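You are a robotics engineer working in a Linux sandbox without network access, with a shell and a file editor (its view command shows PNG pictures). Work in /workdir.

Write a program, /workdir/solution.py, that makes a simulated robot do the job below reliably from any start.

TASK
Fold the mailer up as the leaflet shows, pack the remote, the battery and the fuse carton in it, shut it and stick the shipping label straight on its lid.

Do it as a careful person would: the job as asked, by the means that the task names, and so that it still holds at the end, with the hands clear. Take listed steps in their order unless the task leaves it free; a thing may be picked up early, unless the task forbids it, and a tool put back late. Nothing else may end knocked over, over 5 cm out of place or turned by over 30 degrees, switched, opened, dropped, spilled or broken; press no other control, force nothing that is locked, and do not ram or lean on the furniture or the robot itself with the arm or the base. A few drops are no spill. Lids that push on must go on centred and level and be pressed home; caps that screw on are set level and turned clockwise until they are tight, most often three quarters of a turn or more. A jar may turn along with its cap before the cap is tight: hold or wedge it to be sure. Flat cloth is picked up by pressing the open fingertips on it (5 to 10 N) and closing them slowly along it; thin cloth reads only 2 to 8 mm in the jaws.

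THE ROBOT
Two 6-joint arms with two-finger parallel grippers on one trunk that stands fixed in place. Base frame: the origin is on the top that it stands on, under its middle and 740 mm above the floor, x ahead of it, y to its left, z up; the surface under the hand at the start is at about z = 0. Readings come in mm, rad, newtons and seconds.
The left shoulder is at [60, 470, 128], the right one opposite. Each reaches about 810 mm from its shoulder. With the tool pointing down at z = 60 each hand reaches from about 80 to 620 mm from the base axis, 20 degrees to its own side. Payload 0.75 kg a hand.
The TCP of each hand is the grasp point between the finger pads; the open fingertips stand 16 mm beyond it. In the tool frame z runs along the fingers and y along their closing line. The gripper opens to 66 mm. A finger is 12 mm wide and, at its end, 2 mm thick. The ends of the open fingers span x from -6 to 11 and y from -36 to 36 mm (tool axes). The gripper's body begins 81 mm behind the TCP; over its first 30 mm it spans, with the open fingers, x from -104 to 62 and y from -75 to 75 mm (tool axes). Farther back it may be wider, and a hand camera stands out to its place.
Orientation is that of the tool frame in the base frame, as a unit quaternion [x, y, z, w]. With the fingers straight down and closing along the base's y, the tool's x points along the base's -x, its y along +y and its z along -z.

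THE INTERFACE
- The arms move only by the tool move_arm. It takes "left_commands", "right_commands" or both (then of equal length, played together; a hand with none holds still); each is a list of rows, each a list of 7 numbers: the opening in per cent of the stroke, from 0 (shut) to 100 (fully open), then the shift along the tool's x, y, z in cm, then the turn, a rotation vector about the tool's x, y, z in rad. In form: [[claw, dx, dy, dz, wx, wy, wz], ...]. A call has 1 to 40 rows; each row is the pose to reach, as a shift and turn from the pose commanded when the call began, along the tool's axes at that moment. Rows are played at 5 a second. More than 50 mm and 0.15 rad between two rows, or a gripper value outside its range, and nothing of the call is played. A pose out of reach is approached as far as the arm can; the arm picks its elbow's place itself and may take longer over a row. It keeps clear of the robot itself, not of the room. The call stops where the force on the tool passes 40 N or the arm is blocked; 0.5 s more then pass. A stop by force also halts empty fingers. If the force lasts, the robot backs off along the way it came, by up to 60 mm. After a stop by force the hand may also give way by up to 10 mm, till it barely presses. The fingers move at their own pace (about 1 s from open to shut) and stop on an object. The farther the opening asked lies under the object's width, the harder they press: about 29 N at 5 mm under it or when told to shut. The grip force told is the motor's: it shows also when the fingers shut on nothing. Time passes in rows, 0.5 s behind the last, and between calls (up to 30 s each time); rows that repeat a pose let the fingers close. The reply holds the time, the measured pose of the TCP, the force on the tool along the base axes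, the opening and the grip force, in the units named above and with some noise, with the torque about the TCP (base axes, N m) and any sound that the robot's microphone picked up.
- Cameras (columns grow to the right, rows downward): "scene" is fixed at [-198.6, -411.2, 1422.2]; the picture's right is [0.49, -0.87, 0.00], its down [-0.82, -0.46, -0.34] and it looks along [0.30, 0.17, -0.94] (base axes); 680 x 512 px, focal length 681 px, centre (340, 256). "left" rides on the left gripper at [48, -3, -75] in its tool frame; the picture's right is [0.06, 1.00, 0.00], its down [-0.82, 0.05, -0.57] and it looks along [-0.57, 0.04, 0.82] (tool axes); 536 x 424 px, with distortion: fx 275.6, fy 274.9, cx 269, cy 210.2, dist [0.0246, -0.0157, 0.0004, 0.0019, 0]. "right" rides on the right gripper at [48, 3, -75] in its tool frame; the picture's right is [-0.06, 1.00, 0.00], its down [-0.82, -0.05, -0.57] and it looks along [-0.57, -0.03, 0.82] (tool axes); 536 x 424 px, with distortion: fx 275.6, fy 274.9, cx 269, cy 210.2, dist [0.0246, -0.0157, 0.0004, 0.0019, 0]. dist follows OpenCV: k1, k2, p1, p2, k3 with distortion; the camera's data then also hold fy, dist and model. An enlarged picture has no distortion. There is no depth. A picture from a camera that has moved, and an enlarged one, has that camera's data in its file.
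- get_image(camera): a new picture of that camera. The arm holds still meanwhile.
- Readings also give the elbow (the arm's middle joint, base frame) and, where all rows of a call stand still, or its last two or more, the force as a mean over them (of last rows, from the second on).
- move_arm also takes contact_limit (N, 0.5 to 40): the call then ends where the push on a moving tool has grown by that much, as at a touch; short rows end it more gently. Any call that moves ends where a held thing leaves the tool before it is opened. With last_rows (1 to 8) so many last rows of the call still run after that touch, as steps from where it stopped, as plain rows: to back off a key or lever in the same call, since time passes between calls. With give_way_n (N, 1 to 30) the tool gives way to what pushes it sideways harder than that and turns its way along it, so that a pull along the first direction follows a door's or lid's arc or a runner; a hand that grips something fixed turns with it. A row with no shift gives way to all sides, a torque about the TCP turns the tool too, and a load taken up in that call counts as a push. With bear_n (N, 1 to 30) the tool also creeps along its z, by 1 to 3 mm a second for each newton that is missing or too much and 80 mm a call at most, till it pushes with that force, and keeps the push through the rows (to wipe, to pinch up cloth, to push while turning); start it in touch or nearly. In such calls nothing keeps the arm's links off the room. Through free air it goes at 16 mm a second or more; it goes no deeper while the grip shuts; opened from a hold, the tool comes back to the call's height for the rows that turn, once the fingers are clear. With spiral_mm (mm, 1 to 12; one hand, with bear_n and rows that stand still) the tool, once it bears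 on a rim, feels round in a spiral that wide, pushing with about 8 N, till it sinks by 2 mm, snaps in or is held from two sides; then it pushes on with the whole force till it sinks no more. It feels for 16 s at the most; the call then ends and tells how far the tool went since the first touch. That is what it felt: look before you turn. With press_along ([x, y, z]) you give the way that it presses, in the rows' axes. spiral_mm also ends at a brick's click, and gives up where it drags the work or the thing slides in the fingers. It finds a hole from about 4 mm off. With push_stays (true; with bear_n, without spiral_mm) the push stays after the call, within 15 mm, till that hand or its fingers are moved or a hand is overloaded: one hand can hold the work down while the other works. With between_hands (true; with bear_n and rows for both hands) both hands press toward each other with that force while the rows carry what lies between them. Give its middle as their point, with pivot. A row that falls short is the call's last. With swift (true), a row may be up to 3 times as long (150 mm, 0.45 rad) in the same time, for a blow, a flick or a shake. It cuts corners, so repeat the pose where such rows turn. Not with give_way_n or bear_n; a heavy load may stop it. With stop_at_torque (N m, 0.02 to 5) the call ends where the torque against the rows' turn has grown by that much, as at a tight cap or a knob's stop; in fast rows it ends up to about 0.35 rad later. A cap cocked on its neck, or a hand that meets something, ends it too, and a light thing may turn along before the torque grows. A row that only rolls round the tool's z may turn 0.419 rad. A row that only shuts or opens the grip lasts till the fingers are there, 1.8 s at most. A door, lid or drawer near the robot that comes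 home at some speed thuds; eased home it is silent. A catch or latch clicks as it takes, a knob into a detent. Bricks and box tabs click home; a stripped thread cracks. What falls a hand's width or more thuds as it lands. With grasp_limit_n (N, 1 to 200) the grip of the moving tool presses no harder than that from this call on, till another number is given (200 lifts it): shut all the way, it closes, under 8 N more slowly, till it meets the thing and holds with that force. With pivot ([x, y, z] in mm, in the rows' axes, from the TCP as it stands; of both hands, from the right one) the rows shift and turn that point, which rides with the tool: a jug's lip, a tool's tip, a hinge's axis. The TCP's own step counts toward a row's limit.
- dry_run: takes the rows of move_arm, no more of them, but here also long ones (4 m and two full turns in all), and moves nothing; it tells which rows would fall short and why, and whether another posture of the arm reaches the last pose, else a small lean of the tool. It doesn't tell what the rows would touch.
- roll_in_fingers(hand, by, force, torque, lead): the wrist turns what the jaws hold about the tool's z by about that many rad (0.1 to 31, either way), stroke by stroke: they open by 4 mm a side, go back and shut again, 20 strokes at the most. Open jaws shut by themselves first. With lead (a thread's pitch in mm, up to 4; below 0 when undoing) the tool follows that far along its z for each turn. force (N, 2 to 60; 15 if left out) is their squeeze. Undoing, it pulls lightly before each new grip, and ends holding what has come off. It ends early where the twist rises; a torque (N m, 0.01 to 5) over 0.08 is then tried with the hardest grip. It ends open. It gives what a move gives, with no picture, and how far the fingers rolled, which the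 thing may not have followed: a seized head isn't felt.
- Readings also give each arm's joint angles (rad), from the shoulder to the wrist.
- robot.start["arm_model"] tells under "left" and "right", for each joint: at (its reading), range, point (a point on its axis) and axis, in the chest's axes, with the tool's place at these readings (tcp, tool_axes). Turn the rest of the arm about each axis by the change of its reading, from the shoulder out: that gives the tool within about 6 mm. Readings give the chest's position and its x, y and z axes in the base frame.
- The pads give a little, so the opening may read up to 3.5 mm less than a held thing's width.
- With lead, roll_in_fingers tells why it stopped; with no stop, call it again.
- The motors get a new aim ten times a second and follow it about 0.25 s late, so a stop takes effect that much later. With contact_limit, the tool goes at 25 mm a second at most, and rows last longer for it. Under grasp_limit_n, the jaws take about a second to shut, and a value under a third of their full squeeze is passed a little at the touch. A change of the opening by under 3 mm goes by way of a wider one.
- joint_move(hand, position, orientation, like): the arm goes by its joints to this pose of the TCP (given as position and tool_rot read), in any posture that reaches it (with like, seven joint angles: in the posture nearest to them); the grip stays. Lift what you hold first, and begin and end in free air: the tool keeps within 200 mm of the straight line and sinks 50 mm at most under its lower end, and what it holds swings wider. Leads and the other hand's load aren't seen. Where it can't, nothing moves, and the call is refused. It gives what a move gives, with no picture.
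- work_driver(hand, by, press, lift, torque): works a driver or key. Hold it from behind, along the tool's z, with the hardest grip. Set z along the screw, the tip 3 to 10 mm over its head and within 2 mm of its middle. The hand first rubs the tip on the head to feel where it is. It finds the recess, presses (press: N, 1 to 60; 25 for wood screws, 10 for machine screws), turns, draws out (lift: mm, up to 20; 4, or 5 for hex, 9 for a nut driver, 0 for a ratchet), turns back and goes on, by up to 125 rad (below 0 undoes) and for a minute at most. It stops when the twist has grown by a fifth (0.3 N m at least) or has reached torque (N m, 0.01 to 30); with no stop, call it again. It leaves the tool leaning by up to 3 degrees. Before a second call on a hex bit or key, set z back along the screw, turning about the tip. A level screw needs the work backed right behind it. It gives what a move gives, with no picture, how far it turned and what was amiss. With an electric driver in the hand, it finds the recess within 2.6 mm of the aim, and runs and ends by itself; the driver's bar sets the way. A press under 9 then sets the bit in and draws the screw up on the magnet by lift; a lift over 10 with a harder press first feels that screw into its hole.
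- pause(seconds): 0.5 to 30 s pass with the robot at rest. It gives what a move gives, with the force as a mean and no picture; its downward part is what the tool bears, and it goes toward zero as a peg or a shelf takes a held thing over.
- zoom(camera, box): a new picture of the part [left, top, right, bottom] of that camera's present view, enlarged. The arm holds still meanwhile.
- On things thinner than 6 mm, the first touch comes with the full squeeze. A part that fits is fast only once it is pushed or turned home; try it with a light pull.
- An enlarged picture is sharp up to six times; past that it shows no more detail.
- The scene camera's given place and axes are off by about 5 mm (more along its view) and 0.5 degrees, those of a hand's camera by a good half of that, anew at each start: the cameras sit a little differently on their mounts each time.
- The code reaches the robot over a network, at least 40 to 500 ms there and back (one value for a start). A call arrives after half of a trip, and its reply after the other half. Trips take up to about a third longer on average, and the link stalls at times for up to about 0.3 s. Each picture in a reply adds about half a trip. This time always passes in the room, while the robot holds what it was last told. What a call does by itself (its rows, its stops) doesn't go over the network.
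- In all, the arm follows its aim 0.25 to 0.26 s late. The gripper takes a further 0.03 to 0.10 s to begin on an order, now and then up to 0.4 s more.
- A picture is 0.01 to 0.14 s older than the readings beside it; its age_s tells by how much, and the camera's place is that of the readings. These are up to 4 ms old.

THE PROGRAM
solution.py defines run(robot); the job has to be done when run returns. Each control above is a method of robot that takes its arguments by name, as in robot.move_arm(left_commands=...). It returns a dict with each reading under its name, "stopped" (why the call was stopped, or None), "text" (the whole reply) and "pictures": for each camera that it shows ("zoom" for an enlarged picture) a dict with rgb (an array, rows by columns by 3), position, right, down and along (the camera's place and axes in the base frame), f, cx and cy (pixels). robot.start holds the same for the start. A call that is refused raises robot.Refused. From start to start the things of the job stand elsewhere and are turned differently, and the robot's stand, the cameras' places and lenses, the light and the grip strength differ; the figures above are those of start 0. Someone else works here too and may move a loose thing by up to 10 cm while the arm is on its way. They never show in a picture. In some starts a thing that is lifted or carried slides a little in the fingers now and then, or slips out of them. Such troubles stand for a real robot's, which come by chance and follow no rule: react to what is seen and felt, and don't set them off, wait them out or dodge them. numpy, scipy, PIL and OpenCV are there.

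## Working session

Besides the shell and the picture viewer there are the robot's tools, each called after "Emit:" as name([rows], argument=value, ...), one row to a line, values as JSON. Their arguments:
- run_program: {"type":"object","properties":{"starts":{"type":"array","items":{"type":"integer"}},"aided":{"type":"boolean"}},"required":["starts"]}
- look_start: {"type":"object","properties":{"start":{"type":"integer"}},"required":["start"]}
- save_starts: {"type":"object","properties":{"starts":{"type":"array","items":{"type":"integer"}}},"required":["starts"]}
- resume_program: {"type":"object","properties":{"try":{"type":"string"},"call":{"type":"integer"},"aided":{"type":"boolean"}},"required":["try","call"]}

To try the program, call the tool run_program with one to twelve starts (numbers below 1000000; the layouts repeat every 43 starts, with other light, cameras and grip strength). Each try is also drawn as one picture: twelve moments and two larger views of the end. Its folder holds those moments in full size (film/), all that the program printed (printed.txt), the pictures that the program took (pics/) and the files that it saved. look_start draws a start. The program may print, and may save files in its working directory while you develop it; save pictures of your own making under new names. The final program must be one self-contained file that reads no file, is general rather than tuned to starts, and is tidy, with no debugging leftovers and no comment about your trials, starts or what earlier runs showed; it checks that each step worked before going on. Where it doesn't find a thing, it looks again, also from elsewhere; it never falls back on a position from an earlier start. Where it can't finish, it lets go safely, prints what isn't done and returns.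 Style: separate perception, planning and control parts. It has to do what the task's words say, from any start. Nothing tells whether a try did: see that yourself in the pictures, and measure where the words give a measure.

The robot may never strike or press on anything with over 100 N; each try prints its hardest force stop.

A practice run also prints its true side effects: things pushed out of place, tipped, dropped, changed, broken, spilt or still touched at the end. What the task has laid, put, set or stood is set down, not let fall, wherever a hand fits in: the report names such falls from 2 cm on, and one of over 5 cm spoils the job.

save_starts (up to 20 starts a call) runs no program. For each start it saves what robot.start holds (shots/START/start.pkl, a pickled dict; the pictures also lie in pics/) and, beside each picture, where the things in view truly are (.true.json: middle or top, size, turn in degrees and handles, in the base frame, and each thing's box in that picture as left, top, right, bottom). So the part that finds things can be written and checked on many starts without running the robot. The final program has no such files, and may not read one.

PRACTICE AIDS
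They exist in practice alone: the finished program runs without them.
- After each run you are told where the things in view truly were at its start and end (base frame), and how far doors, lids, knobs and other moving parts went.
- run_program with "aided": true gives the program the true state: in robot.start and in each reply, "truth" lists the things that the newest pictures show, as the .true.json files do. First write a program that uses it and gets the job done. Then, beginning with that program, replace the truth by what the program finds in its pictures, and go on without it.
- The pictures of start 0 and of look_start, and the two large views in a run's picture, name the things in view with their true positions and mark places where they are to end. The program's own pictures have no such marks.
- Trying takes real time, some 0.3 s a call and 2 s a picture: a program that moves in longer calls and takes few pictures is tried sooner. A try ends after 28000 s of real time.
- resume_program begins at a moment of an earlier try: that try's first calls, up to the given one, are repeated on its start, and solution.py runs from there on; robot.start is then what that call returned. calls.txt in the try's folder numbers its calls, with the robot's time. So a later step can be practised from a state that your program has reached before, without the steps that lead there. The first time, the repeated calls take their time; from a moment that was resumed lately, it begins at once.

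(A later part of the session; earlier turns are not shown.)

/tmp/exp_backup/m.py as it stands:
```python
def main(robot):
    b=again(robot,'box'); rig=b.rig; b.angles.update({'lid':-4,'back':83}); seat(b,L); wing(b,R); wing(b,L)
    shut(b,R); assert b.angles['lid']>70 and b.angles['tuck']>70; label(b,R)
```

```bash
cd /workdir && cat src/20_perception.py
```

```text
# ======================================================================
# Perception: pictures, outlines and the true places of cameras and hands
# ======================================================================
TABLE_COLOUR = vec(79, 100, 77)
MAP_CORNER, MAP_SHAPE, MAP_STEP = vec(-200, -760), (380, 260), 4


class View:
    """A picture, balanced on the table's colour, with its lens and the frame (right, down, along) it was taken from."""

    def __init__(self, picture, frame=None):
        self.focal = vec(picture['f'], picture.get('fy', picture['f']))
        self.centre = vec(picture['cx'], picture['cy']) - 0.5
        self.dist = picture.get('dist')
        U, _, V = np.linalg.svd(np.c_[picture['right'], picture['down'], picture['along']])
        self.frame = frame or Frame(picture['position'], U @ V)
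        self.rgb = cv2.GaussianBlur(picture['rgb'].astype('f4'), (0, 0), 0.7)
        red, green, blue = np.moveaxis(self.rgb, -1, 0)
        greenish = (green > 1.08 * red + 1) & (green > blue) & (green > 30)
        if greenish.mean() > 0.02:
            self.rgb *= TABLE_COLOUR / np.median(self.rgb[greenish][::7], 0)
        self.brightness, self.redness = (red + green + blue) / 3, red - green
        self.greenness = (green - np.maximum(red, blue)) / (green + 25)
        self.hue, self.warmth = self.redness / (red + green + 10), (green - blue) / (green + blue + 10)
        self.table = self.greenness > 0.08
        self.card = (self.hue > 0.05) & (self.warmth > 0.06) & (self.warmth < 0.36)
        self.free = np.ones(self.table.shape, 'u1')

    def project(self, points, frame=None):
        X = (frame or self.frame).local(points)
        depth = np.maximum(X[..., 2], 1)
        x, y = X[..., 0] / depth, X[..., 1] / depth
        if self.dist is not None:
            k1, k2, p1, p2, _ = self.dist
            r = np.minimum(x * x + y * y, 2)
            gain, near = 1 + k1 * r + k2 * r * r, r < 2
            x, y = (x * gain + near * (2 * p1 * x * y + p2 * (r + 2 * x * x)),
                    y * gain + near * (p1 * (r + 2 * y * y) + 2 * p2 * x * y))
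        return np.stack([x, y], -1) * self.focal + self.centre

    def hide(self, body, margin=6):
        """Marks what a convex body covers as not to be seen."""
        hull = cv2.convexHull(self.project(body).astype('i4'))
        cv2.fillConvexPoly(self.free, hull, 0)
        cv2.polylines(self.free, [hull], True, 0, 2 * margin)

    def sample(self, image, at):
        """The image's values at rows of places; NaN where these are hidden or out of view."""
        at = np.clip(at, -9, 9999).astype('f4')
        return cv2.remap(np.where(self.free, image, np.nan).astype('f4'), at[..., 0], at[..., 1], cv2.INTER_LINEAR, borderValue=np.nan)

    def from_above(self, mask, grid):
        """Where a grid of places shows in the mask; places seen at a grazing angle don't count."""
        return (self.sample(mask, self.project(grid)) > 0.5) & (self.steepness(grid) > 0.29)

    def steepness(self, points):
        ray = self.frame.p - points
        return ray[..., 2] / np.linalg.norm(ray, axis=-1)

    def colour_of(self, name):
        if name == 'remote':
            return (self.warmth > 0.38) & (self.hue > 0) & (self.brightness > 45)
        if name == 'fuse carton':
            return (self.warmth < -0.1) & (self.hue < -0.12)
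        if name == 'label':
            return (self.brightness > 135) & (np.abs(self.hue) < 0.06) & (np.abs(self.warmth) < 0.09)
        grey = (np.abs(self.hue) < np.where(self.brightness < 62, 0.1, 0.06)) & (np.abs(self.warmth) < 0.14) & ~self.table
        return grey & (self.brightness < 62) if name == 'feeder' else grey


def map_cells(points):
    return (np.asarray(points)[..., :2] - MAP_CORNER) / MAP_STEP


def map_grid(z):
    row, column = np.indices(MAP_SHAPE)
    return np.stack([column * MAP_STEP + MAP_CORNER[0], row * MAP_STEP + MAP_CORNER[1], np.full(MAP_SHAPE, z)], -1)


def map_area(points, margin=0):
    """The map's cells within a margin of a polygon."""
    area, outline = np.zeros(MAP_SHAPE, 'u1'), [map_cells(points).round().astype('i4')]
    cv2.fillPoly(area, outline, 1)
    return cv2.polylines(area, outline, True, 1, 1 + 2 * margin // MAP_STEP) > 0


def map_discs(centres, radius):
    area = np.zeros(MAP_SHAPE, 'u1')
    for centre in np.unique(map_cells(centres).round().astype(int), axis=0).tolist():
        cv2.circle(area, centre, radius // MAP_STEP, 1, -1)
    return area > 0


def clear_table(views):
    grid = map_grid(0)
    return np.any([view.from_above(view.table, grid) for view in views], 0)


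def search(score, grid, outline, yaws, handicap=0):
    """The frame in which an outline best has high scores within it and low ones around, and how well, up to 1."""
    step = grid[0, 1, 0] - grid[0, 0, 0]
    half, best = int(np.linalg.norm(outline, axis=1).max() / step) + 4, (-np.inf,)
    for yaw in yaws * DEG:
        shape = np.zeros((2 * half + 1, 2 * half + 1), 'f4')
        cv2.fillPoly(shape, [np.round((outline[:, :2] @ rot_z(yaw)[:2, :2].T / step + half) * 16).astype('i4')], 1, shift=4)
        pattern = 2 * shape - cv2.dilate(shape, cv2.getStructuringElement(cv2.MORPH_ELLIPSE, (7, 7)))
        match = cv2.filter2D(score.astype('f4'), -1, pattern / np.abs(pattern).sum(), borderType=cv2.BORDER_CONSTANT) - handicap
        x, y, z = grid[np.unravel_index(match.argmax(), match.shape)]
        best = max(best, (match.max(), x, y, yaw, z))
    return on_table(*best[1:]), best[0]


def search_blank(view):
    grid = map_grid(0)[::2, ::2]
    return search(1.0 * view.from_above(view.card, grid) - view.from_above(view.table, grid), grid, BLANK, np.arange(0, 360, 4))


# The things whose colours speak against a place being this thing's.
NOT_ON = {'remote': ['fuse carton'], 'battery': ['remote', 'fuse carton'], 'fuse carton': ['remote'], 'label': ['feeder']}


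def search_thing(views, name, near=None, not_at=()):
    """An item's or the label's rough frame, or None. Places near the given one are preferred."""
    size, grid = (LABEL, map_grid(FEEDER[2])) if name == 'label' else (ITEMS[name], map_grid(ITEMS[name][2] - 3))
    hits = misses = 0
    for view in views:
        weight, own = view.steepness(grid) ** 4 * ~map_discs(BASES, 104) * ~map_discs([MAST], 48), view.colour_of(name)
        hits += weight * view.from_above(own, grid)
        misses += weight * view.from_above(np.any([view.table, view.card, *map(view.colour_of, NOT_ON[name])], 0) & ~own, grid)
    filled = cv2.morphologyEx((hits > misses * (1.5 if name == 'battery' else 0.6)).astype('u1'), cv2.MORPH_CLOSE,
                              cv2.getStructuringElement(cv2.MORPH_ELLIPSE, (3, 3) if name == 'battery' else (9, 9)))
    handicap = 1.0 * (map_discs(BASES, 115) | map_discs([MAST], 68) | map_discs([MAST, *not_at], 30))
    if near is not None:
        handicap += np.clip(np.linalg.norm((grid - near)[..., :2], axis=-1) - 110, 0, 100) / 1000
    frame, match = search(np.where(filled, 1, -1.0 * (misses > 0)), grid, rectangle(size - 3), np.arange(0, 180, 5), handicap)
    if match < 0.6:
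        return None
    if name != 'label':
        return on_table(*frame.p[:2], frame.yaw)
    bare = np.any([view.from_above(view.table, grid) for view in views], 0)
    return min((frame, frame @ on_table(0, 0, np.pi)), key=lambda turned: bare[map_area(feeder_outline(turned))].mean())


def edge_normals(view, points, directions, outward, frame=None):
    """Where edge points show in the picture, and the edge's outward normal there."""
    at = view.project(points, frame)
    t = view.project(points + directions, frame) - at
    normal = np.c_[t[:, 1], -t[:, 0]] / np.maximum(np.linalg.norm(t, axis=1), 1e-9)[:, None]
    return at, normal * np.sign(((view.project(points + outward, frame) - at) * normal).sum(1))[:, None]


def peaks(strength, offsets):
    """Each row's highest value and its place, found between the samples."""
    i = np.clip(strength.argmax(1), 1, len(offsets) - 2)
    a, b, c = (strength[np.arange(len(i)), i + k] for k in (-1, 0, 1))
    fine = np.clip((c - a) / np.maximum(2 * (2 * b - a - c), 1e-6), -0.5, 0.5)
    return b, offsets[i] + fine * (offsets[1] - offsets[0])


class Slab:
    """A flat thing's outline and thickness, and what in a view is above zero on it and below zero around it."""

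    def __init__(self, outline, thickness, contrast, step):
        self.points, self.directions = along_edges(outline, step)
        self.thickness, self.contrast = thickness, contrast

    def edges(self, view, frame, reach, camera=None):
        """Points of the silhouette, where an edge shows near each, and that edge's normal."""
        points, directions, up = frame(self.points), self.directions @ frame.R.T, frame.R[:, 2]
        outward = np.cross(directions, up)
        points += np.outer((((camera or view.frame).p - points) * outward).sum(1) < 0, up * self.thickness)
        at, normal = edge_normals(view, points, directions, outward, camera)
        offsets = np.arange(-reach - 3, reach + 3.1, 0.5)
        level = view.sample(self.contrast(view), at[:, None] + offsets[None, :, None] * normal[:, None])
        drop = np.where((level[:, :-12] > 3) & (level[:, 12:] < -3), level[:, 5:-7] - level[:, 7:-5], 0)
        strength, offset = peaks(np.nan_to_num(drop), offsets[6:-6])
        found = strength > 2
        return points[found], (at + offset[:, None] * normal)[found], normal[found]

    def fit(self, view, frame, reaches):
        """Moves the frame in its plane till the outline lies on the picture's edges. None if too little of it does."""
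        def moved(x):
            return frame @ on_table(x[0], x[1], x[2] / 100)

        def misfit(x):
            return ((view.project(moved(x)(frame.local(points))) - seen) * normal).sum(1)

        for reach in reaches:
            points, seen, normal = self.edges(view, frame, reach)
            if len(points) < 20:
                return None
            fit = least_squares(misfit, np.zeros(3), loss='cauchy', f_scale=reach / 5)
            frame = moved(fit.x)
        return frame if (np.abs(fit.fun) < 2.5).sum() > 0.4 * len(self.points) else None


SLABS = {name: Slab(rectangle(size), size[2], lambda view: 9 - 160 * view.greenness, 2) for name, size in ITEMS.items()}
SLABS['blank'] = Slab(np.c_[BLANK, np.zeros(len(BLANK))], CARD, lambda view: view.redness, 5)
SLABS['label'] = Slab(rectangle(LABEL), 0, lambda view: cv2.morphologyEx(view.rgb[..., 2].copy(), cv2.MORPH_CLOSE, np.ones((5, 5))) - 115, 2)


def find_blank(view):
    frame, match = search_blank(view)
    return SLABS['blank'].fit(view, frame, (8, 4, 3)) if match > 0.35 else None


def find_thing(view, name, near):
    rough = search_thing([view], name, near)
    return rough and SLABS[name].fit(view, rough, (14, 7, 4))


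def find_in_box(views, mailer, name):
    """An item's rough frame in the mailer's frame, if it lies in the open box."""
    for view, panel in product(views, list(PANELS)[1:]):
        view.hide((mailer.frame @ panel_frame(panel, mailer.angles))(PANEL_RIMS[panel]), 1)
    found = search_thing(views, name, mailer.frame.p)
    found = found and mailer.frame.inverse() @ found
    return found if found and (np.abs(found.p[:2]) < (85, 55)).all() else None


def locate_camera(view, mailer, trust=0.02):
    """The camera's true frame, from the flat mailer's outline, and the weights of that frame's errors."""
    def moved(x):
        return Frame(view.frame.p + x[:3], rot(x[3:] / 300) @ view.frame.R)

    def misfit(x):
        return np.r_[((view.project(points, moved(x)) - seen) * normal).sum(1), x * trust]

    x = np.zeros(6)
    for reach in (40, 25, 15, 8, 4, 3):
        points, seen, normal = SLABS['blank'].edges(view, mailer, reach, moved(x))
        if len(points) < 60:
            return None
        fit = least_squares(misfit, x, loss='cauchy', f_scale=max(reach / 6, 0.6), x_scale=10, max_nfev=12)
        x = fit.x
    if np.median(np.abs(fit.fun)) > 0.6:
        return None
    spread = np.linalg.inv(fit.jac.T @ fit.jac) + np.eye(6) * 0.3 ** 2
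    return moved(x), np.linalg.cholesky(np.linalg.inv(spread)).T


def finger_outline(opening):
    """The edges of both fingers that the hand's camera sees against the ground, in the hand's frame."""
    points, directions, outward = [], [], []
    for s in (1, -1):
        for start, ahead, out, steps in (((-5, 0, 0), (1, 0, 0), (0, -1, 1), np.arange(2, 8.1, 0.5)),
                                         ((-5, 0, 0), (-0.36, 0.114, -1), (-1, -1, 0), np.arange(2, 25, 2)),
                                         ((5, 1.5, 0), (0.27, 0.45, -1), (1, 0, 0), np.arange(2, 25, 2))):
            mirror = vec(1, s, 1)
            points += [(vec(*start) + (0, opening / 2, 0) + vec(*ahead) * k) * mirror for k in steps]
            directions += [vec(*ahead) * mirror] * len(steps)
            outward += [vec(*out) * mirror] * len(steps)
    return np.array(points), np.array(directions), np.array(outward)


def fit_mount(views, mount, opening):
    """The camera's frame in its hand's frame, from where the dark fingers show."""
    brightest = np.log(np.max([view.rgb[..., :2].sum(-1) for view in views], 0) + 30)
    points, directions, outward = finger_outline(opening)
    for reach in (28, 14, 6, 3):
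        at, normal = edge_normals(views[0], points, directions, outward, mount)
        offsets = np.arange(-reach - 1, reach + 1.1, 0.5)
        level = views[0].sample(brightest if reach > 6 else np.exp(brightest), at[:, None] + offsets[None, :, None] * normal[:, None])
        _, offset = peaks(np.nan_to_num(level[:, 4:] - level[:, :-4]), offsets[2:-2])

        def misfit(x):
            return ((views[0].project(points, mount.shifted(x)) - at) * normal).sum(1) - offset

        mount = mount.shifted(least_squares(misfit, np.zeros(3), loss='soft_l1', f_scale=reach / 6).x)
    return mount


class ArmModel:
    """Where a hand truly is for the angles that its motors read."""
    SPREAD = vec(15, 15, 15, 50, 40, 50, 6, 6, 6, 5, 5, 3, 5, 5, 5, 5)

    def __init__(self, hand, errors=np.zeros(16)):
        self.hand, self.errors = hand, errors
        tilt = rot(vec(*errors[9:11], 0) / 1000)
        self.stand = Frame(errors[6:9] + SHOULDER[hand] - tilt @ SHOULDER[hand], tilt)
        self.camera_turn = Frame(R=rot(errors[13:16] / 1000))

    def offsets(self, q):
        out = UPPER_ARM * np.sin(q[1] + CRANK) + FOREARM * np.sin(q[1] + q[2])
        sag = vec(0, self.errors[11] * (out - 400) / 100, 0, 0, self.errors[12] * np.sin(q[1] + q[2] + q[4]), 0)
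        return (self.errors[:6] + sag) / 1000

    def frame(self, q):
        return self.stand @ forward(self.hand, q + self.offsets(q)) @ Frame(TIP)

    def angles(self, frame):
        q = inverse(self.hand, self.stand.inverse() @ frame @ Frame(-TIP), least_bend=0.22)
        return q - self.offsets(q - self.offsets(q))


def fit_arms(rounds, mounts):
    """Both arms' errors, and the mailer's shift in the last round, that explain where the cameras were found to be."""
    def unpack(x):
        shifts = [on_table(dx, dy, turn / 1000) for dx, dy, turn in x[32:].reshape(-1, 3)]
        return {'left': ArmModel('left', x[:16]), 'right': ArmModel('right', x[16:32])}, shifts

    def misfit(x):
        models, shifts = unpack(x)
        rows = [x / np.r_[ArmModel.SPREAD, ArmModel.SPREAD, [25] * 3 * len(rounds)]]
        for sightings, shift in zip(rounds, shifts):
            for hand, q, found, weights in sightings:
                expected, found = models[hand].frame(q) @ models[hand].camera_turn @ mounts[hand], shift @ found
                rows.append(weights @ np.r_[expected.p - found.p, 300 * cv2.Rodrigues(expected.R @ found.R.T)[0].ravel()])
        return np.concatenate(rows)

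    fit = least_squares(misfit, np.zeros(32 + 3 * len(rounds)), max_nfev=6, x_scale=100)
    models, shifts = unpack(least_squares(misfit, fit.x, loss='soft_l1', f_scale=3, max_nfev=4).x)
    return models, shifts[-1]
```

```bash
cd /workdir && cat src/25_mailer.py; cat exp/dev2.py exp/m.py; cat tools/mv.sh
```

```text
# ---- The mailer as it folds: its die line, hinged at the creases, is matched to the pictures
CREASES = list(PANELS)[1:]
FOLD_RANGE = {'front': (-4, 110), 'back': (-4, 110), 'lid': (-30, 110)}
SLIDES = np.eye(3, 3 + len(CREASES)) * vec(1, 1, 0.4)[:, None]
SURE = 0.04


class Sheet:
    """The die line's corners and edges, for a state: the pose (x, y, degrees) followed by the creases' angles."""
    MIDDLE = 350

    def __init__(self):
        outlines = [np.array([(u, v, CARD / 2) for u, v in panel[3]]) for panel in PANELS.values()]
        rims = [along_edges(outline, 7, 4) for outline in outlines]
        self.corners, self.splits = np.concatenate(outlines), np.cumsum([len(outline) for outline in outlines])[:-1]
        self.points, self.directions = (np.concatenate(part) for part in zip(*rims))
        self.corner_panel = np.repeat(np.arange(len(PANELS)), [len(outline) for outline in outlines])
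        self.panel = np.repeat(np.arange(len(PANELS)), [len(points) for points, _ in rims])
        self.outward = np.cross(self.directions, UP)
        self.chart = np.full((2 * self.MIDDLE + 1,) * 2, -1, 'i2')
        for i, outline in enumerate(outlines):
            cv2.fillPoly(self.chart, [(outline[:, :2] + self.MIDDLE).round().astype('i4')], i)
        self.parents = np.array([-2] + [list(PANELS).index(PANELS[name][0]) for name in CREASES])
        beside = self.panel_at(self.points + 1.4 * self.outward)
        self.hinge = np.where(self.parents[self.panel] == beside, self.panel, beside * (beside > 0) * (self.parents[beside] == self.panel))

    def panel_at(self, flat):
        cells = np.clip(flat[..., :2] + self.MIDDLE + 0.5, 0, 2 * self.MIDDLE).astype(int)
        return self.chart[cells[..., 1], cells[..., 0]]

    def frames(self, state):
        frames = [on_table(state[0], state[1], state[2] * DEG)]
        for name, parent, angle in zip(CREASES, self.parents[1:], state[3:]):
            frames.append(frames[parent] @ crease(name, angle))
        return np.array([f.R for f in frames]), np.array([f.p for f in frames])

    @staticmethod
    def placed(frames, flat, panel):
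        return np.einsum('nij,nj->ni', frames[0][panel], flat) + frames[1][panel]

    def edges(self, view, state, frames):
        """The edge points that a view should show, as they lie flat, and their numbers."""
        R, p = frames
        eyes = np.einsum('ki,kij->kj', view.frame.p - p, R)
        to_eye = eyes[self.panel] - self.points
        flat = self.points - np.outer(np.sign(to_eye[:, 2] * (to_eye * self.outward).sum(1)), UP * CARD / 2)
        some = np.flatnonzero((self.hinge == 0) | (np.abs(state[2 + self.hinge]) > 25))
        points = self.placed(frames, flat[some], self.panel[some])
        rays = (points - view.frame.p) @ R
        share = (CARD / 2 - eyes[:, 2:]) / (rays[..., 2] + 1e-9)
        crossed = self.panel_at(eyes[:, None] + rays * share[..., None]) == np.arange(len(R))[:, None]
        some = some[~(crossed & (share > 0) & (share < 0.98)).any(0)]
        return flat[some], some


SHEET = Sheet()


class Evidence:
    """What one view says for or against a state of the mailer."""
    WAYS = 8

    def __init__(self, view):
        self.view = view
        self.votes = (np.where(view.card, 1, -1) * view.free).astype('f4')
        table = cv2.findNonZero(cv2.erode(view.table.astype('u1'), np.ones((15, 15))))
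        self.over_table = table is not None and cv2.fillConvexPoly(0 * view.free, cv2.convexHull(table), 1) > 0
        layers = np.log(view.rgb[..., 0] + 15), 2.5 * view.hue
        gx, gy = (np.array([cv2.Sobel(layer, -1, *order, scale=1 / 8) for layer in layers]) for order in ((1, 0), (0, 1)))
        self.edginess = []
        for angle in np.arange(self.WAYS) * np.pi / self.WAYS:
            across, along = (np.abs(gy * np.cos(a) - gx * np.sin(a)) for a in (angle, angle + np.pi / 2))
            strength = np.clip((across - along).max(0) / 0.03 - 0.3, 0, 1).astype('f4')
            self.edginess.append(np.pad((cv2.GaussianBlur(cv2.dilate(strength, np.ones((3, 3))), (0, 0), 1) - 0.45) * view.free, 1))
        self.edginess = np.array(self.edginess)

    def covered(self, frames):
        covered = np.zeros(self.votes.shape, 'u1')
        at = np.clip(self.view.project(SHEET.placed(frames, SHEET.corners, SHEET.corner_panel)), -3000, 3000)
        for polygon in np.split((at * 16).astype('i4'), SHEET.splits):
            cv2.fillPoly(covered, [polygon], 1, shift=4)
        return covered

    def overlap(self, frames):
        covered = self.covered(frames)
        return cv2.mean(self.votes, covered)[0] * cv2.countNonZero(covered)

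    def mismatch(self, frames):
        covered = self.covered(frames)
        wrong = np.where(covered, self.view.table & (self.votes < 0), self.over_table & (self.votes > 0))
        return (cv2.erode(wrong.astype('u1'), np.ones((3, 3))).sum() + 50) / ((covered * self.votes > 0).sum() + 50)

    def edge_match(self, state, frames):
        flat, some = SHEET.edges(self.view, state, frames)
        at, ahead = (self.view.project(SHEET.placed(frames, flat + step * SHEET.directions[some], SHEET.panel[some])) for step in (0, 7))
        run = (ahead - at) @ (1, 1j)
        ways = np.round(np.angle(run) / np.pi * self.WAYS).astype(int) % self.WAYS
        x, y = np.clip(at + 1.5, 0, vec(*self.edginess.shape[:0:-1]) - 1).astype(int).T
        _, cell, crowd = np.unique((x // 6 * 200 + y // 6) * self.WAYS + ways, return_inverse=True, return_counts=True)
        return (self.edginess[ways, y, x] * np.minimum(np.abs(run), 7 / crowd[cell])).sum()

    def snapped(self, state, frames, reach):
        """Edge points as they lie flat, their panels, where an edge shows near each, its normal and its weight."""
        flat, some = SHEET.edges(self.view, state, frames)
        panel, turned = SHEET.panel[some], (frames[0], 0 * frames[1])
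        at, normal = edge_normals(self.view, SHEET.placed(frames, flat, panel),
                                  *(SHEET.placed(turned, v[some], panel) for v in (SHEET.directions, SHEET.outward)))
        offsets = np.arange(-reach - 1.5, reach + 1.6, 0.5)
        levels = np.array([self.view.sample(layer, at[:, None] + offsets[None, :, None] * normal[:, None])
                           for layer in (self.view.rgb[..., 0], 2 * self.view.redness)])
        steps = np.nan_to_num(np.abs(levels[..., 4:] - levels[..., :-4]).sum(0) / (levels[0].mean(1)[:, None] + 15))
        strength, offset = peaks(steps * (1 - 0.3 * (offsets[2:-2] / reach) ** 2), offsets[2:-2])
        found = (strength > 0.08) & (np.abs(offset) < reach)
        weight = np.minimum(strength / 0.3, 1) * np.where(SHEET.hinge[some], 0.5, 1)
        return [part[found] for part in (flat, panel, at + offset[:, None] * normal, normal, weight)]


def state_of(mailer):
    return vec(*mailer.frame.p[:2], mailer.frame.yaw / DEG, *(mailer.angles[name] for name in CREASES))


class MailerFit:
    """Finds the state that the views show, leaning to what was expected or to what was before."""

    def __init__(self, views, expected, before):
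        self.evidence, self.expected, self.before = [Evidence(view) for view in views], state_of(expected), state_of(before)
        fast = [name for hand in HANDS if ('latched', hand) in expected.done for name in as_seen_by(hand, LATCHED)]
        self.loose = [name for name in CREASES if name not in fast]
        self.free = np.array([True] * 3 + [name in self.loose for name in CREASES])
        self.before = np.where(self.free, self.before, self.expected)

    def score(self, state, edges=True):
        frames = SHEET.frames(state)
        surprise = np.minimum(np.abs(state - self.expected), np.abs(state - self.before) + 10)[3:]
        return sum(e.overlap(frames) / 8 + (edges and e.edge_match(state, frames)) for e in self.evidence) - 8 * np.log1p(surprise / 8).sum()

    def climb(self, state, moves, sizes, edges=True):
        best = self.score(state, edges)
        for size in sizes:
            for move in (size * s * move for move in moves for s in (1, -1)):
                while (score := self.score(state + move, edges)) > best:
                    best, state = score, state + move
        return state

    def scan(self, state, names, grid):
        tried = np.tile(state, (len(grid) + 1, 1))
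        tried[1:, [3 + CREASES.index(name) for name in names]] = np.reshape(grid, (len(grid), -1))
        moves = [self.move({name: 1}) for name in names]
        found = self.climb(max(tried[1:], key=self.score), moves, (4, 2))
        return max(found, self.climb(state, moves, [2]), key=self.score)

    @staticmethod
    def move(angles):
        return vec(0, 0, 0, *(angles.get(name, 0) for name in CREASES))

    def refine(self, state, reaches):
        moves = np.eye(len(state))[self.free]
        for reach in reaches:
            pairs = [(e.view, *e.snapped(state, SHEET.frames(state), reach)) for e in self.evidence]

            def misfit(change):
                frames = SHEET.frames(state + change @ moves)
                return np.concatenate([((view.project(SHEET.placed(frames, flat, panel)) - seen) * normal).sum(1) * weight
                                       for view, flat, panel, seen, normal, weight in pairs] + [change * 0.25])

            state = state + least_squares(misfit, np.zeros(len(moves)), x_scale=100, loss='cauchy', f_scale=reach / 4, max_nfev=4).x @ moves
        return state

    def sweep(self, state):
        """Tries each crease through its whole range."""
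        for name in self.loose:
            if name == 'lid' and state[3 + CREASES.index(name)] > 20:
                state = self.scan(state, ('lid', 'tuck'), list(product(range(0, 101, 10), range(0, 121, 20))))
            if name[0] == 'outer':
                grid = [(outer, 0.4 * curl, 0.6 * curl) for outer, curl in product(range(0, 91, 10), range(0, 181, 30))]
                state = self.scan(state, [(part, name[1]) for part in ('outer', 'rim', 'inner')], grid)
            elif name[0] != 'rim':
                state = self.scan(state, [name], np.arange(*FOLD_RANGE.get(name, (-32, 130)), 8))
        return state

    def doubt(self, state):
        """The share of the mailer's picture that the state gets wrong."""
        return max(e.mismatch(SHEET.frames(state)) for e in self.evidence)

    def sway(self, state):
        """The move of the floor that leaves the tops of the standing walls where they are."""
        return rot_z(state[2] * DEG)[:2, 1] @ SLIDES[:2] + self.move({'front': -0.8, 'back': 0.8, 'lid': -0.8})

    def settle(self, state):
        for _ in range(5):
            start = self.climb(state, SLIDES, (16, 8, 8, 4, 4, 2), False)
            state = self.refine(self.climb(self.sweep(start), [self.sway(start), *SLIDES], (16, 8, 4, 2, 1)), (6, 4, 3))
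            if np.abs(state - start)[:3].max() < 4 and np.abs(state - start).max() < 10:
                break
        return state

    def solve(self):
        found = []
        for start in [self.expected] + [self.before + shift @ SLIDES[:2] for shift in ((0, 0), (0, 45), (0, -45))]:
            found.append(self.settle(start))
            if self.doubt(found[-1]) < SURE:
                break
        return max(found, key=self.score)


def fit_mailer(views, expected, before):
    """The mailer as the views show it, and the share of its picture that this leaves unexplained."""
    fit = MailerFit(views, expected, before)
    x, y, yaw, *angles = state = fit.solve()
    return expected.changed(on_table(x, y, yaw * DEG), zip(CREASES, angles)), fit.doubt(state)




# ---------------- development only ----------------
import pickle, os, sys, time, types, traceback
np.set_printoptions(precision=1, suppress=True, linewidth=200)
TRUE_NAMES = {'front': 'front wall', 'back': 'back wall', 'lid': 'lid', 'tuck': 'tuck flap'}
for _s, _w in ((1, 'right'), (-1, 'left')):
    for _k, _n in (('outer', 'outer wall'), ('rim', 'wall top'), ('inner', 'inner wall'), ('back ear', 'back ear'), ('front ear', 'front ear'), ('wing', 'lid wing')):
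        TRUE_NAMES[_k, _s] = f'{_w} {_n}'
def short(n): return n[0].upper() if isinstance(n, str) else ''.join(w[0] for w in n[0].split()) + ('R' if n[1] > 0 else 'L')
def fmt(A, lim=2.5): return ' '.join(f'{short(n)}{a:.0f}' for n, a in A.items() if abs(a) > lim)
def fpose(F): return f'({F.p[0]:.0f},{F.p[1]:.0f},{F.yaw / DEG:.1f})'
def start_no(): return int(re.search(r'start(\d+)', os.getcwd())[1])
def true_angles(T):
    A = {}
    if 'mailer' in T and T['mailer']['tilt'] < 2:
        R = rot_z(T['mailer']['yaw'] * DEG)
        for n, child, sign in (('front', 'front ear', -1), ('back', 'back ear', 1), ('lid', 'wing', 1)):
            for s in (1, -1):
                t = T.get('mailer ' + TRUE_NAMES[child, s])
                if t: a = np.array(t['axis']) @ R * -s * sign; A[n] = np.arctan2(a[2], a[1] * sign) / DEG; A[n] += 360 * (A[n] < -90)
        if 'mailer back wall' in T: A['back'] = T['mailer back wall']['now']
        if 'lid' in A:
            if 'back' in A: A['lid'] -= A['back']
            elif 'mailer lid' in T: A['back'] = A['lid'] - T['mailer lid']['now']
            else: del A['lid']
    return {**A, **{n: T['mailer ' + w]['now'] for n, w in TRUE_NAMES.items() if 'mailer ' + w in T}}
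def chain_known(n, A): n = PANELS[n][0]; return n == 'floor' or (n in A and chain_known(n, A))
def true_pose(T, A):
    P, Q = [], []
    for n, w in TRUE_NAMES.items():
        if 'mailer ' + w in T and chain_known(n, A):
            u, v = PANELS[n][1]
            if not isinstance(n, str): v = {'back ear': 95, 'front ear': -95, 'wing': 186}.get(n[0], 0)
            P.append(panel_frame(n, A)((u, v, 1.5))[:2]); Q.append(T['mailer ' + w]['pivot'][:2])
    if 'mailer' in T:
        t = T['mailer']; F = on_table(*t['centre'][:2], t['yaw'] * DEG)
        for u in (-60, 60): P.append((u, 0)); Q.append(F((u, 0, 0))[:2])
    if len(P) < 2: return None
    P, Q = np.array(P) @ (1, 1j), np.array(Q) @ (1, 1j)
    a = np.angle(((Q - Q.mean()) * (P - P.mean()).conj()).sum()); c = Q.mean() - P.mean() * np.exp(1j * a)
    return on_table(c.real, c.imag, a)
class Spy:
    def __init__(s, robot):
        s._r, s.start, s.Refused, s.n, s.log, s.t = robot, robot.start, robot.Refused, 0, [], 0
        s.T, s.fresh, s.G = {}, {}, None; s.keep('start', {}, robot.start)
    def keep(s, name, k, r):
        new = {t['name']: t for t in r.get('truth') or []}
        if name == 'move_arm': s.fresh = {}
        s.T.update(new); s.fresh.update(new); s.t = r.get('time_s', s.t); s.last = r if 'left_force' in r else s.last
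        pics = {c: {a: b for a, b in p.items() if a != 'rgb'} for c, p in r['pictures'].items()} if name in ('start', 'get_image', 'zoom') else {}
        s.log.append((s.n, name, k if name != 'move_arm' else None, {**{a: r[a] for a in r if a != 'pictures'}, 'pictures': pics}))
    def __getattr__(s, name):
        def f(**k):
            r = getattr(s._r, name)(**k); s.n += 1; s.keep(name, k, r)
            if name in ('move_arm', 'pause'):
                extra = [l[:150] for l in r['text'].split('\n') if l and not l.startswith(('left_', 'right_', 'chest', 'time_s', 'left joints', 'right joints', 'stops so far'))]
                if extra: say('   >>', s.n, extra)
            return r
        return f
def say(*a):
    print(*a, file=OUT, flush=True); print(*a, file=MOVES, flush=True)
def caller():
    f = sys._getframe(2)
    while f.f_code.co_name in ('hold', 'leave', 'swing'): f = f.f_back
    return f'{f.f_code.co_name}:{f.f_lineno}'
TAGS, DATA = {}, []
_go, _move, _perform, _look, _real_fit = Plan.go, Rig.move, Rig.perform, Rig.look, fit_mailer
def go(p, *a, **k): _go(p, *a, **k); TAGS[id(p.moves[-1][1])] = (p.moves[-1], caller())
def move(rig, ways, *a, tag=None, **k):
    tag = tag or caller()
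    try: _move(rig, ways, *a, **k)
    finally:
        M = JOB.mailer.frame if JOB.mailer else Frame(); o = f'#{SPY.n} {SPY.t:.0f}s {tag}'
        for h in ways:
            arm = rig[h]; o += f' {h[0]}{M.local(arm.frame.p).round().astype(int)} e{(M.R.T @ (arm.frame.p - arm.aim.frame.p))} F{(M.R.T @ SPY.last[h + "_force"]).round().astype(int)} w{arm.width:.0f}'
        t = SPY.fresh.get('mailer')
        print(re.sub(r'\[ ', '[', re.sub(' +', ' ', o)), '|', f"{t['centre']} {t['yaw']:.0f} t{t['tilt']}".replace('.0', '') if t else '', fmt(true_angles(SPY.fresh)), file=MOVES, flush=True)
def perform(rig, moves, frame=Frame()):
    for ways, how in moves:
        rig.move({h: [w.placed(frame) for w in some] for h, some in ways.items()}, tag=TAGS.get(id(how), (0, 'slide'))[1], **how)
def look(rig, hand):
    v = _look(rig, hand); v.n = SPY.n
    DATA.append(('view', SPY.n, hand, v.frame, v.q, rig[hand].mount, rig[hand].width, caller())); return v
Plan.go, Rig.move, Rig.perform, Rig.look = go, move, perform, look
def full_truth(guess):
    A = true_angles(SPY.fresh); F = true_pose(SPY.fresh, A)
    return guess.changed(SPY.G @ F, A) if F and SPY.G else None
def fit_mailer(views, expected, before):
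    t = time.process_time(); got, doubt = _real_fit(views, expected, before); true = full_truth(got)
    DATA.append(('mailer', [v.n for v in views], *(m and m.changed() for m in (expected, before, true, got)), set(true_angles(SPY.fresh))))
    o = f'  #{SPY.n} {SPY.t:.0f}s {fpose(got.frame)} d{fpose(expected.frame.inverse() @ got.frame)} ' + fmt({n: a for n, a in got.angles.items() if max(abs(a - before.angles[n]), abs(a - expected.angles[n])) > 2.5}, -1)
    if true:
        D, bad = true.frame.inverse() @ got.frame, fmt({n: a - true.angles[n] for n, a in got.angles.items() if n[0] not in ('rim', 'inner') or abs(a - true.angles[n]) > 9}, 4.5)
        if bad or np.linalg.norm(D.p) > 2 or abs(D.yaw) > 0.015: o += f' ERR{fpose(D)} ' + bad
    say(o + f' doubt{doubt:.2f}' * int(doubt > 0.025)); return got, doubt
def off_truth(name, F):
    t = SPY.T.get('shipping label' if name == 'label' else name)
    if F is None: return 'NONE'
    if not t or not SPY.G: return fpose(F)
    D = (SPY.G @ on_table(*t['centre'][:2], t['yaw'] * DEG)).inverse() @ F
    return 'err' + fpose(on_table(*D.p[:2], D.yaw if name == 'label' else wrap(2 * D.yaw) / 2))
def wrap_call(owner, name, after=None, before=None):
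    f = getattr(owner, name) if owner else globals()[name]
    def g(*a, **k):
        if before: before(*a)
        r = f(*a, **k)
        if after: after(r, *a)
        return r
    setattr(owner, name, g) if owner else globals().__setitem__(name, g)
def gauge(r, job, views):
    F = true_pose(SPY.fresh, dict.fromkeys(PANELS, 0))
    if F: SPY.G = job.mailer.frame @ F.inverse()
    say('calib', len(job.rounds[-1]), '/', len(views), fpose(job.mailer.frame), 'gauge', F and fpose(F.inverse() @ job.mailer.frame))
def checkpoint(tag):
    robot, JOB.rig.robot = JOB.rig.robot, None
    os.makedirs('ck', exist_ok=True); d = {k: v for k, v in JOB.__dict__.items() if not callable(v) or k == 'label'}; d['rig'] = {k: v for k, v in JOB.rig.__dict__.items() if k != 'scene'}
    if not os.path.exists('ck/fixed.pkl'):
        sc = View.__new__(View); sc.__dict__.update({k: v for k, v in JOB.rig.scene.__dict__.items() if k in ('focal', 'centre', 'dist', 'frame', 'free')})
        pickle.dump((JOB.fixed, sc), open('ck/fixed.pkl', 'wb'))
    del d['fixed']; pickle.dump((d, SPY.G, SPY.T), open(f'ck/{SPY.n}.pkl', 'wb')); JOB.rig.robot = robot
    say(f'@{SPY.n} {tag}')
def in_box():
    F = true_pose(SPY.T, {})
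    return ' '.join(f"{k[:3]}{F.local(t['centre']).round()} {wrap(t['yaw'] * DEG - F.yaw) / DEG:.0f} t{t.get('tilt')}" for k, t in SPY.T.items() if k in (*ITEMS, 'shipping label')).replace('.', '') if F else ''
wrap_call(Job, 'calibrate', gauge)
wrap_call(Job, 'survey', lambda r, j: say('survey', *(n[:3] + ' ' + off_truth(n, F) for n, F in {**j.items, 'label': j.label}.items())))
wrap_call(Job, 'do_step', before=lambda j, step: checkpoint(step.__name__))
wrap_call(Job, 'slide_to', before=lambda j, goal, *a: say('  slide to', goal * (1, 1, 1 / DEG)))
wrap_call(Job, 'count', before=lambda j, *w: w[-1] in HANDS and say('  by', w[-1], f'slack {j.best_plan(pose_of(j.mailer.frame))[0]:.0f}'))
for _n in ('set_up', 'pack', 'stick'): wrap_call(Job, _n, (lambda r, j: say('  ', in_box())) if _n != 'set_up' else None, lambda j, n=_n: checkpoint(n))
wrap_call(None, 'find_thing', lambda r, v, n, near: say(f'  #{SPY.n} saw', n, off_truth(n, r)))
wrap_call(None, 'parking_place', lambda r, room, n, *a: say('  park', n, fpose(r)))
wrap_call(None, 'label_options', lambda r, *a: say('  label', r and (round(r[0][0]), r[0][1:])))
wrap_call(None, 'find_in_box', lambda r, v, m, n: say('  in box', n, r and fpose(r)))
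wrap_call(None, 'nudges', lambda r, room, n, *a: say('  nudge', n, round(r[0][0])))
wrap_call(SLABS['label'], 'fit', lambda r, v, f, *a: (DATA.append(('label', v.n, f, r)), say('  label fit', r and fpose(f.inverse() @ r))))
_run, _Job = run, Job
def limited(count): return lambda j, *w, most=None: count(j, *w, most=min(most or MOST, 3 * MOST + 2))
MOST = 2
def run(robot):
    global SPY, JOB, OUT, MOVES, Job, VARIANT
    mod = sys.modules['sol'] = types.ModuleType('sol')
    for n, c in list(globals().items()):
        if isinstance(c, type) and c.__module__ in (Spy.__module__, 'sol') and c is not Spy: c.__module__ = 'sol'; setattr(mod, c.__name__, c)
    SPY, OUT, MOVES, t0, VARIANT = Spy(robot), open('out.txt', 'w'), open('moves.txt', 'w'), time.time(), start_no()
    if RESUME:
        d, SPY.G, SPY.T = pickle.load(open(f'/workdir/runs/{RESUME[0]}/ck/{RESUME[1]}.pkl', 'rb')); SPY.n = RESUME[1]
        JOB, rig = _Job.__new__(_Job), Rig.__new__(Rig); rig.__dict__.update(d['rig']); JOB.__dict__.update(d); JOB.rig, rig.robot = rig, SPY
        JOB.fixed, rig.scene = pickle.load(open(f'/workdir/runs/{RESUME[0]}/ck/fixed.pkl', 'rb')); JOB.tries.clear()
    else: JOB = _Job(SPY)
    for n in ('survey', 'set_up', 'fold', 'pack', 'stick'):
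        if n not in STAGES: setattr(JOB, n, lambda: None)
    Job = lambda robot: JOB
    _Job.count = limited(_Job.count)
    try: _run(SPY)
    except Exception: say(*[f'{f.name}:{f.lineno}' for f in traceback.extract_tb(sys.exc_info()[2])[-5:]], repr(sys.exc_info()[1])[:200]); print('CRASH')
    finally:
        Job = _Job
        say(f'END {SPY.t:.0f}s real {time.time() - t0:.0f}s', fmt(true_angles(SPY.T)))
        pickle.dump((SPY.log, DATA, SPY.G), open('log.pkl', 'wb')); print('\n' * 1990)
RESUME, STAGES = None, 'survey set_up fold pack shut stick'
MOST = 3
#!/bin/bash
# mv.sh run_start from to [parts regex]
awk -v a=$2 -v b=$3 '/^#/{n=substr($1,2)+0; if(n>=a&&n<=b)print}' /workdir/runs/$1/moves.txt | python3 -c "
import sys,re
for l in sys.stdin:
    a,b=l.split('|'); a=re.sub(r'-?\d+\.\d*',lambda m:str(round(float(m[0]))),a); a=re.sub(r' \d+s \w*:',' :',a).replace(' ]',']')
    print(a.strip(),'|',*re.findall(r'\[.*\] \S+',b.replace(',','')),*re.findall(r'\b(?:${4:-[a-zA-Z]+})-?\d+',b))"
```

```bash
cd /workdir && tools/mv.sh 039_start133 371 400 'F|B|L|T'; tail -12 runs/039_start133/out.txt
```

```text
#372 :1931 r[365 -64 184] e[4 2 -1] F[-2 6 3] w66 | [313 16 2] -83 F88 B84 L99
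#374 :2144 r[341 -87 178] e[1 1 4] F[-3 4 3] w60 | [313 16 2] -83 F88 B84 L99
#375 :2145 r[338 -88 75] e[-3 0 1] F[0 -1 4] w60 | [313 16 2] -83 F88 B84 L99
#377 :2152 r[338 -82 83] e[-2 2 4] F[-3 4 0] w0 | [313 16 2] -83 F88 B84 L99
#379 :2154 r[340 -48 156] e[0 1 0] F[2 -4 -2] w0 | [313 16 2] -83 F88 B84 L99
#380 :2155 r[343 -48 209] e[3 1 3] F[-1 0 -4] w0 | [313 16 2] -83 F88 B84 L99
#381 :2163 r[22 2 177] e[2 2 7] F[0 1 4] w0 | [313 16 2] -83 F88 L99 B84 T80
#383 :2171 r[15 8 207] e[-1 1 -2] F[-9 2 2] w0 | [313 16 2] -83 F88 L99 B84 T80
#384 :1576 r[14 6 182] e[-2 -1 3] F[-1 1 2] w0 l[-68 10 100] e[0 1 0] F[-4 -5 0] w0 | [313 16 2] -83 F88 B84 L99 T80
#385 :1577 l[-68 9 82] e[0 0 0] F[1 2 3] w0 | [313 16 2] -83 F88 B84 L99 T80
#386 :1577 l[-68 9 72] e[0 -1 2] F[3 0 11] w0 | [313 16 2] -83 F88 B84 L99 T80
#387 :1578 r[13 6 131] e[-3 0 4] F[-1 1 3] w0 | [313 16 2] -83 F88 B84 L99 T80
#388 :1579 r[14 -4 81] e[-2 2 4] F[-4 4 3] w0 | [313 16 2] -83 F88 B84 L99 T80
#389 :1580 r[14 -48 114] e[-2 0 -1] F[-1 0 -3] w25 | [313 16 2] -83 F88 B84 L99 T80
#390 :1581 r[17 40 129] e[2 1 0] F[6 -6 0] w0 | [313 16 2] -83 F88 B84 L99 T80
#391 :1582 r[17 40 80] e[2 1 -1] F[-2 2 3] w0 | [313 16 2] -83 F88 B84 L99
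#392 :1584 r[-3 -16 72] e[5 10 2] F[-5 10 8] w0 | [331 23 2] -73 F88 B91 L91 T88
#393 :1585 r[235 18 247] e[5 3 -3] F[0 1 -3] w66 l[-231 16 252] e[-1 0 2] F[0 0 -4] w65 | [331 23 2] -73 F88 B91 L91
#396 :1849 l[-231 16 253] e[-1 1 3] F[4 3 4] w65 r[235 16 247] e[5 1 -3] F[2 -7 -5] w66 | [331 23 2] -73 B91 L91
@371 stick
  label fit (-1,-1,2.7)
  #373 saw label err(-0,0,0.2)
  label (14, ('right', (60, 0, 0), 0))
  label fit (-1,1,-0.5)
  #395 978s (331,21,-73.8) d(-4,20,9.6) F92 B91 L92 T89 ERR(0,-0,-0.1) F5
  #398 983s (331,21,-73.6) d(-0,0,0.2) F93 B91 L90 T78 doubt0.05
  #400 983s (331,21,-73.6) d(-0,-0,0.0) F93 B91 L92 T79 doubt0.03
  label fit (3,5,-1.7)
  label fit (1,6,0.7)
   rem[-50   7  11] 179 t0 bat[62  1 11] -180 t0 fus[ 8  4 11] 179 t0 shi[17  6 72] -1 t2
END 983s real 2010s F88 B91 L91 T88 oR90 rR84 iR96 beR90 feR90 wR89 oL90 rL85 iL95 beL90 feL90 wL92
```

```bash
cd /workdir && tools/mv.sh 039_start89 339 366 'F|B|L|T'; tail -22 runs/039_start89/out.txt; ls runs/039_start89/film runs/039_start89/pics | tail -40
```

```text
#340 :1930 r[448 65 218] e[4 0 -2] F[-2 5 2] w66 | [295 29 2] -94 F89 B87 L95 T84
#341 :1931 r[470 -23 185] e[2 0 0] F[-2 5 2] w66 | [295 29 2] -94 F89 B87 L95 T84
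#343 :2144 r[432 -61 182] e[1 2 0] F[0 0 2] w60 | [295 29 2] -94 F89 B87 L95 T84
#344 :2145 r[430 -61 82] e[-2 2 0] F[-1 0 2] w60 | [295 29 2] -94 F89 B87 L95
#346 :2152 r[434 -54 83] e[1 2 0] F[-1 3 6] w0 | [295 29 2] -94 F89 B87 L95
#348 :2154 r[444 -23 158] e[0 0 -1] F[0 -1 -5] w0 | [295 29 2] -94 F89 B87 L95 T84
#349 :2155 r[445 -22 209] e[0 1 0] F[-1 1 -4] w0 | [295 29 2] -94 F89 B87 L95 T84
#350 :2163 r[22 1 170] e[2 1 0] F[-5 3 2] w0 | [295 29 2] -94 B87 L95 F90 T84
#352 :2171 r[12 25 206] e[2 1 -7] F[-6 5 2] w0 | [295 29 2] -94 B87 L95 F90 T84
#353 :1576 r[13 25 180] e[3 2 -4] F[1 0 0] w0 l[-68 6 100] e[0 1 0] F[-3 -4 0] w0 | [295 29 2] -94 F90 B87 L95 T84
#354 :1577 l[-68 5 81] e[0 0 0] F[0 0 3] w0 | [295 29 2] -94 F90 B87 L95 T84
#355 :1577 l[-68 4 73] e[0 -1 3] F[2 0 10] w0 | [295 29 2] -94 F90 B87 L95 T84
#356 :1578 r[13 24 129] e[2 1 -2] F[-1 1 3] w0 | [295 29 2] -94 F89 B87 L95 T84
#357 :1579 r[24 29 78] e[1 0 1] F[2 1 11] w0 | [295 29 2] -94 F89 B87 L95
#358 :1580 r[60 48 111] e[0 1 -4] F[-1 -1 -3] w24 | [295 29 2] -94 F89 B87 L95
#359 :1581 r[16 -23 128] e[1 2 -1] F[5 -2 -1] w0 | [295 29 2] -94 F89 B87 L95 T84
#360 :1582 r[17 -24 81] e[2 1 0] F[-1 1 2] w0 | [295 29 2] -94 F90 B87 L95 T84
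#361 :1584 r[33 32 73] e[-6 -9 4] F[5 -8 9] w0 | [317 27 2] -81 F89 B85 L98
#362 :1585 r[229 16 252] e[-1 1 2] F[-2 1 -2] w66 l[-230 14 251] e[0 -1 1] F[0 1 -4] w66 | [317 27 2] -81 F89 B85 L97
#365 :1849 l[-231 16 251] e[-1 1 1] F[3 3 3] w66 r[231 15 249] e[1 0 -1] F[2 -6 -4] w66 | [317 27 2] -81 B85 L97
@331 tuck_in
  by left slack 10
  #339 854s (292,29,-94.1) d(0,0,-0.3) F97 L96 T74 wR76 ERR(-1,-0,0.1) wR-15
@339 stick
  label fit (3,-1,1.8)
  #342 saw label err(-0,-2,-0.3)
  label (3, ('right', (50, -65, 180), 1))
  label fit (3,-0,-0.3)
  #364 924s (314,26,-80.6) d(2,22,13.5) T89 ERR(-0,-0,-0.0) F7 wR-15
  #367 934s (314,26,-80.3) d(0,0,0.3) F92 T66 wR89 wL94
@367 tuck_in
  by right slack 22
  #375 959s (313,26,-80.3) d(-0,-0,0.0) L96 T67
@375 tuck_in
  by right slack 22
  #383 987s (314,25,-80.4) d(2,-0,-0.1) L94 T68
@383 tuck_in
  by right slack 21
  #391 1013s (314,25,-80.2) d(-0,0,0.2) F95 L93 T94
  label fit (-2,-4,6.0)
  label fit (-3,-3,9.1)
END 1019s real 2037s F87 B89 L93 T86 oR90 rR93 iR86 beR90 feR90 wR91 oL90 rL86 iL94 beL90 feL90 wL94
369_left.json
369_left.png
370_right.json
370_right.png
379_left.json
379_left.png
380_right.json
380_right.png
387_left.json
387_left.png
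388_right.json
388_right.png
391_right.json
391_right.png
395_right.json
395_right.png
397_right.json
397_right.png
401_left.json
401_left.png
414_left.json
414_left.png
415_right.json
415_right.png
417_left.json
417_left.png
418_right.json
418_right.png
425_left.json
425_left.png
426_right.json
426_right.png
434_left.json
434_left.png
435_right.json
435_right.png
442_left.json
442_left.png
443_right.json
443_right.png
```

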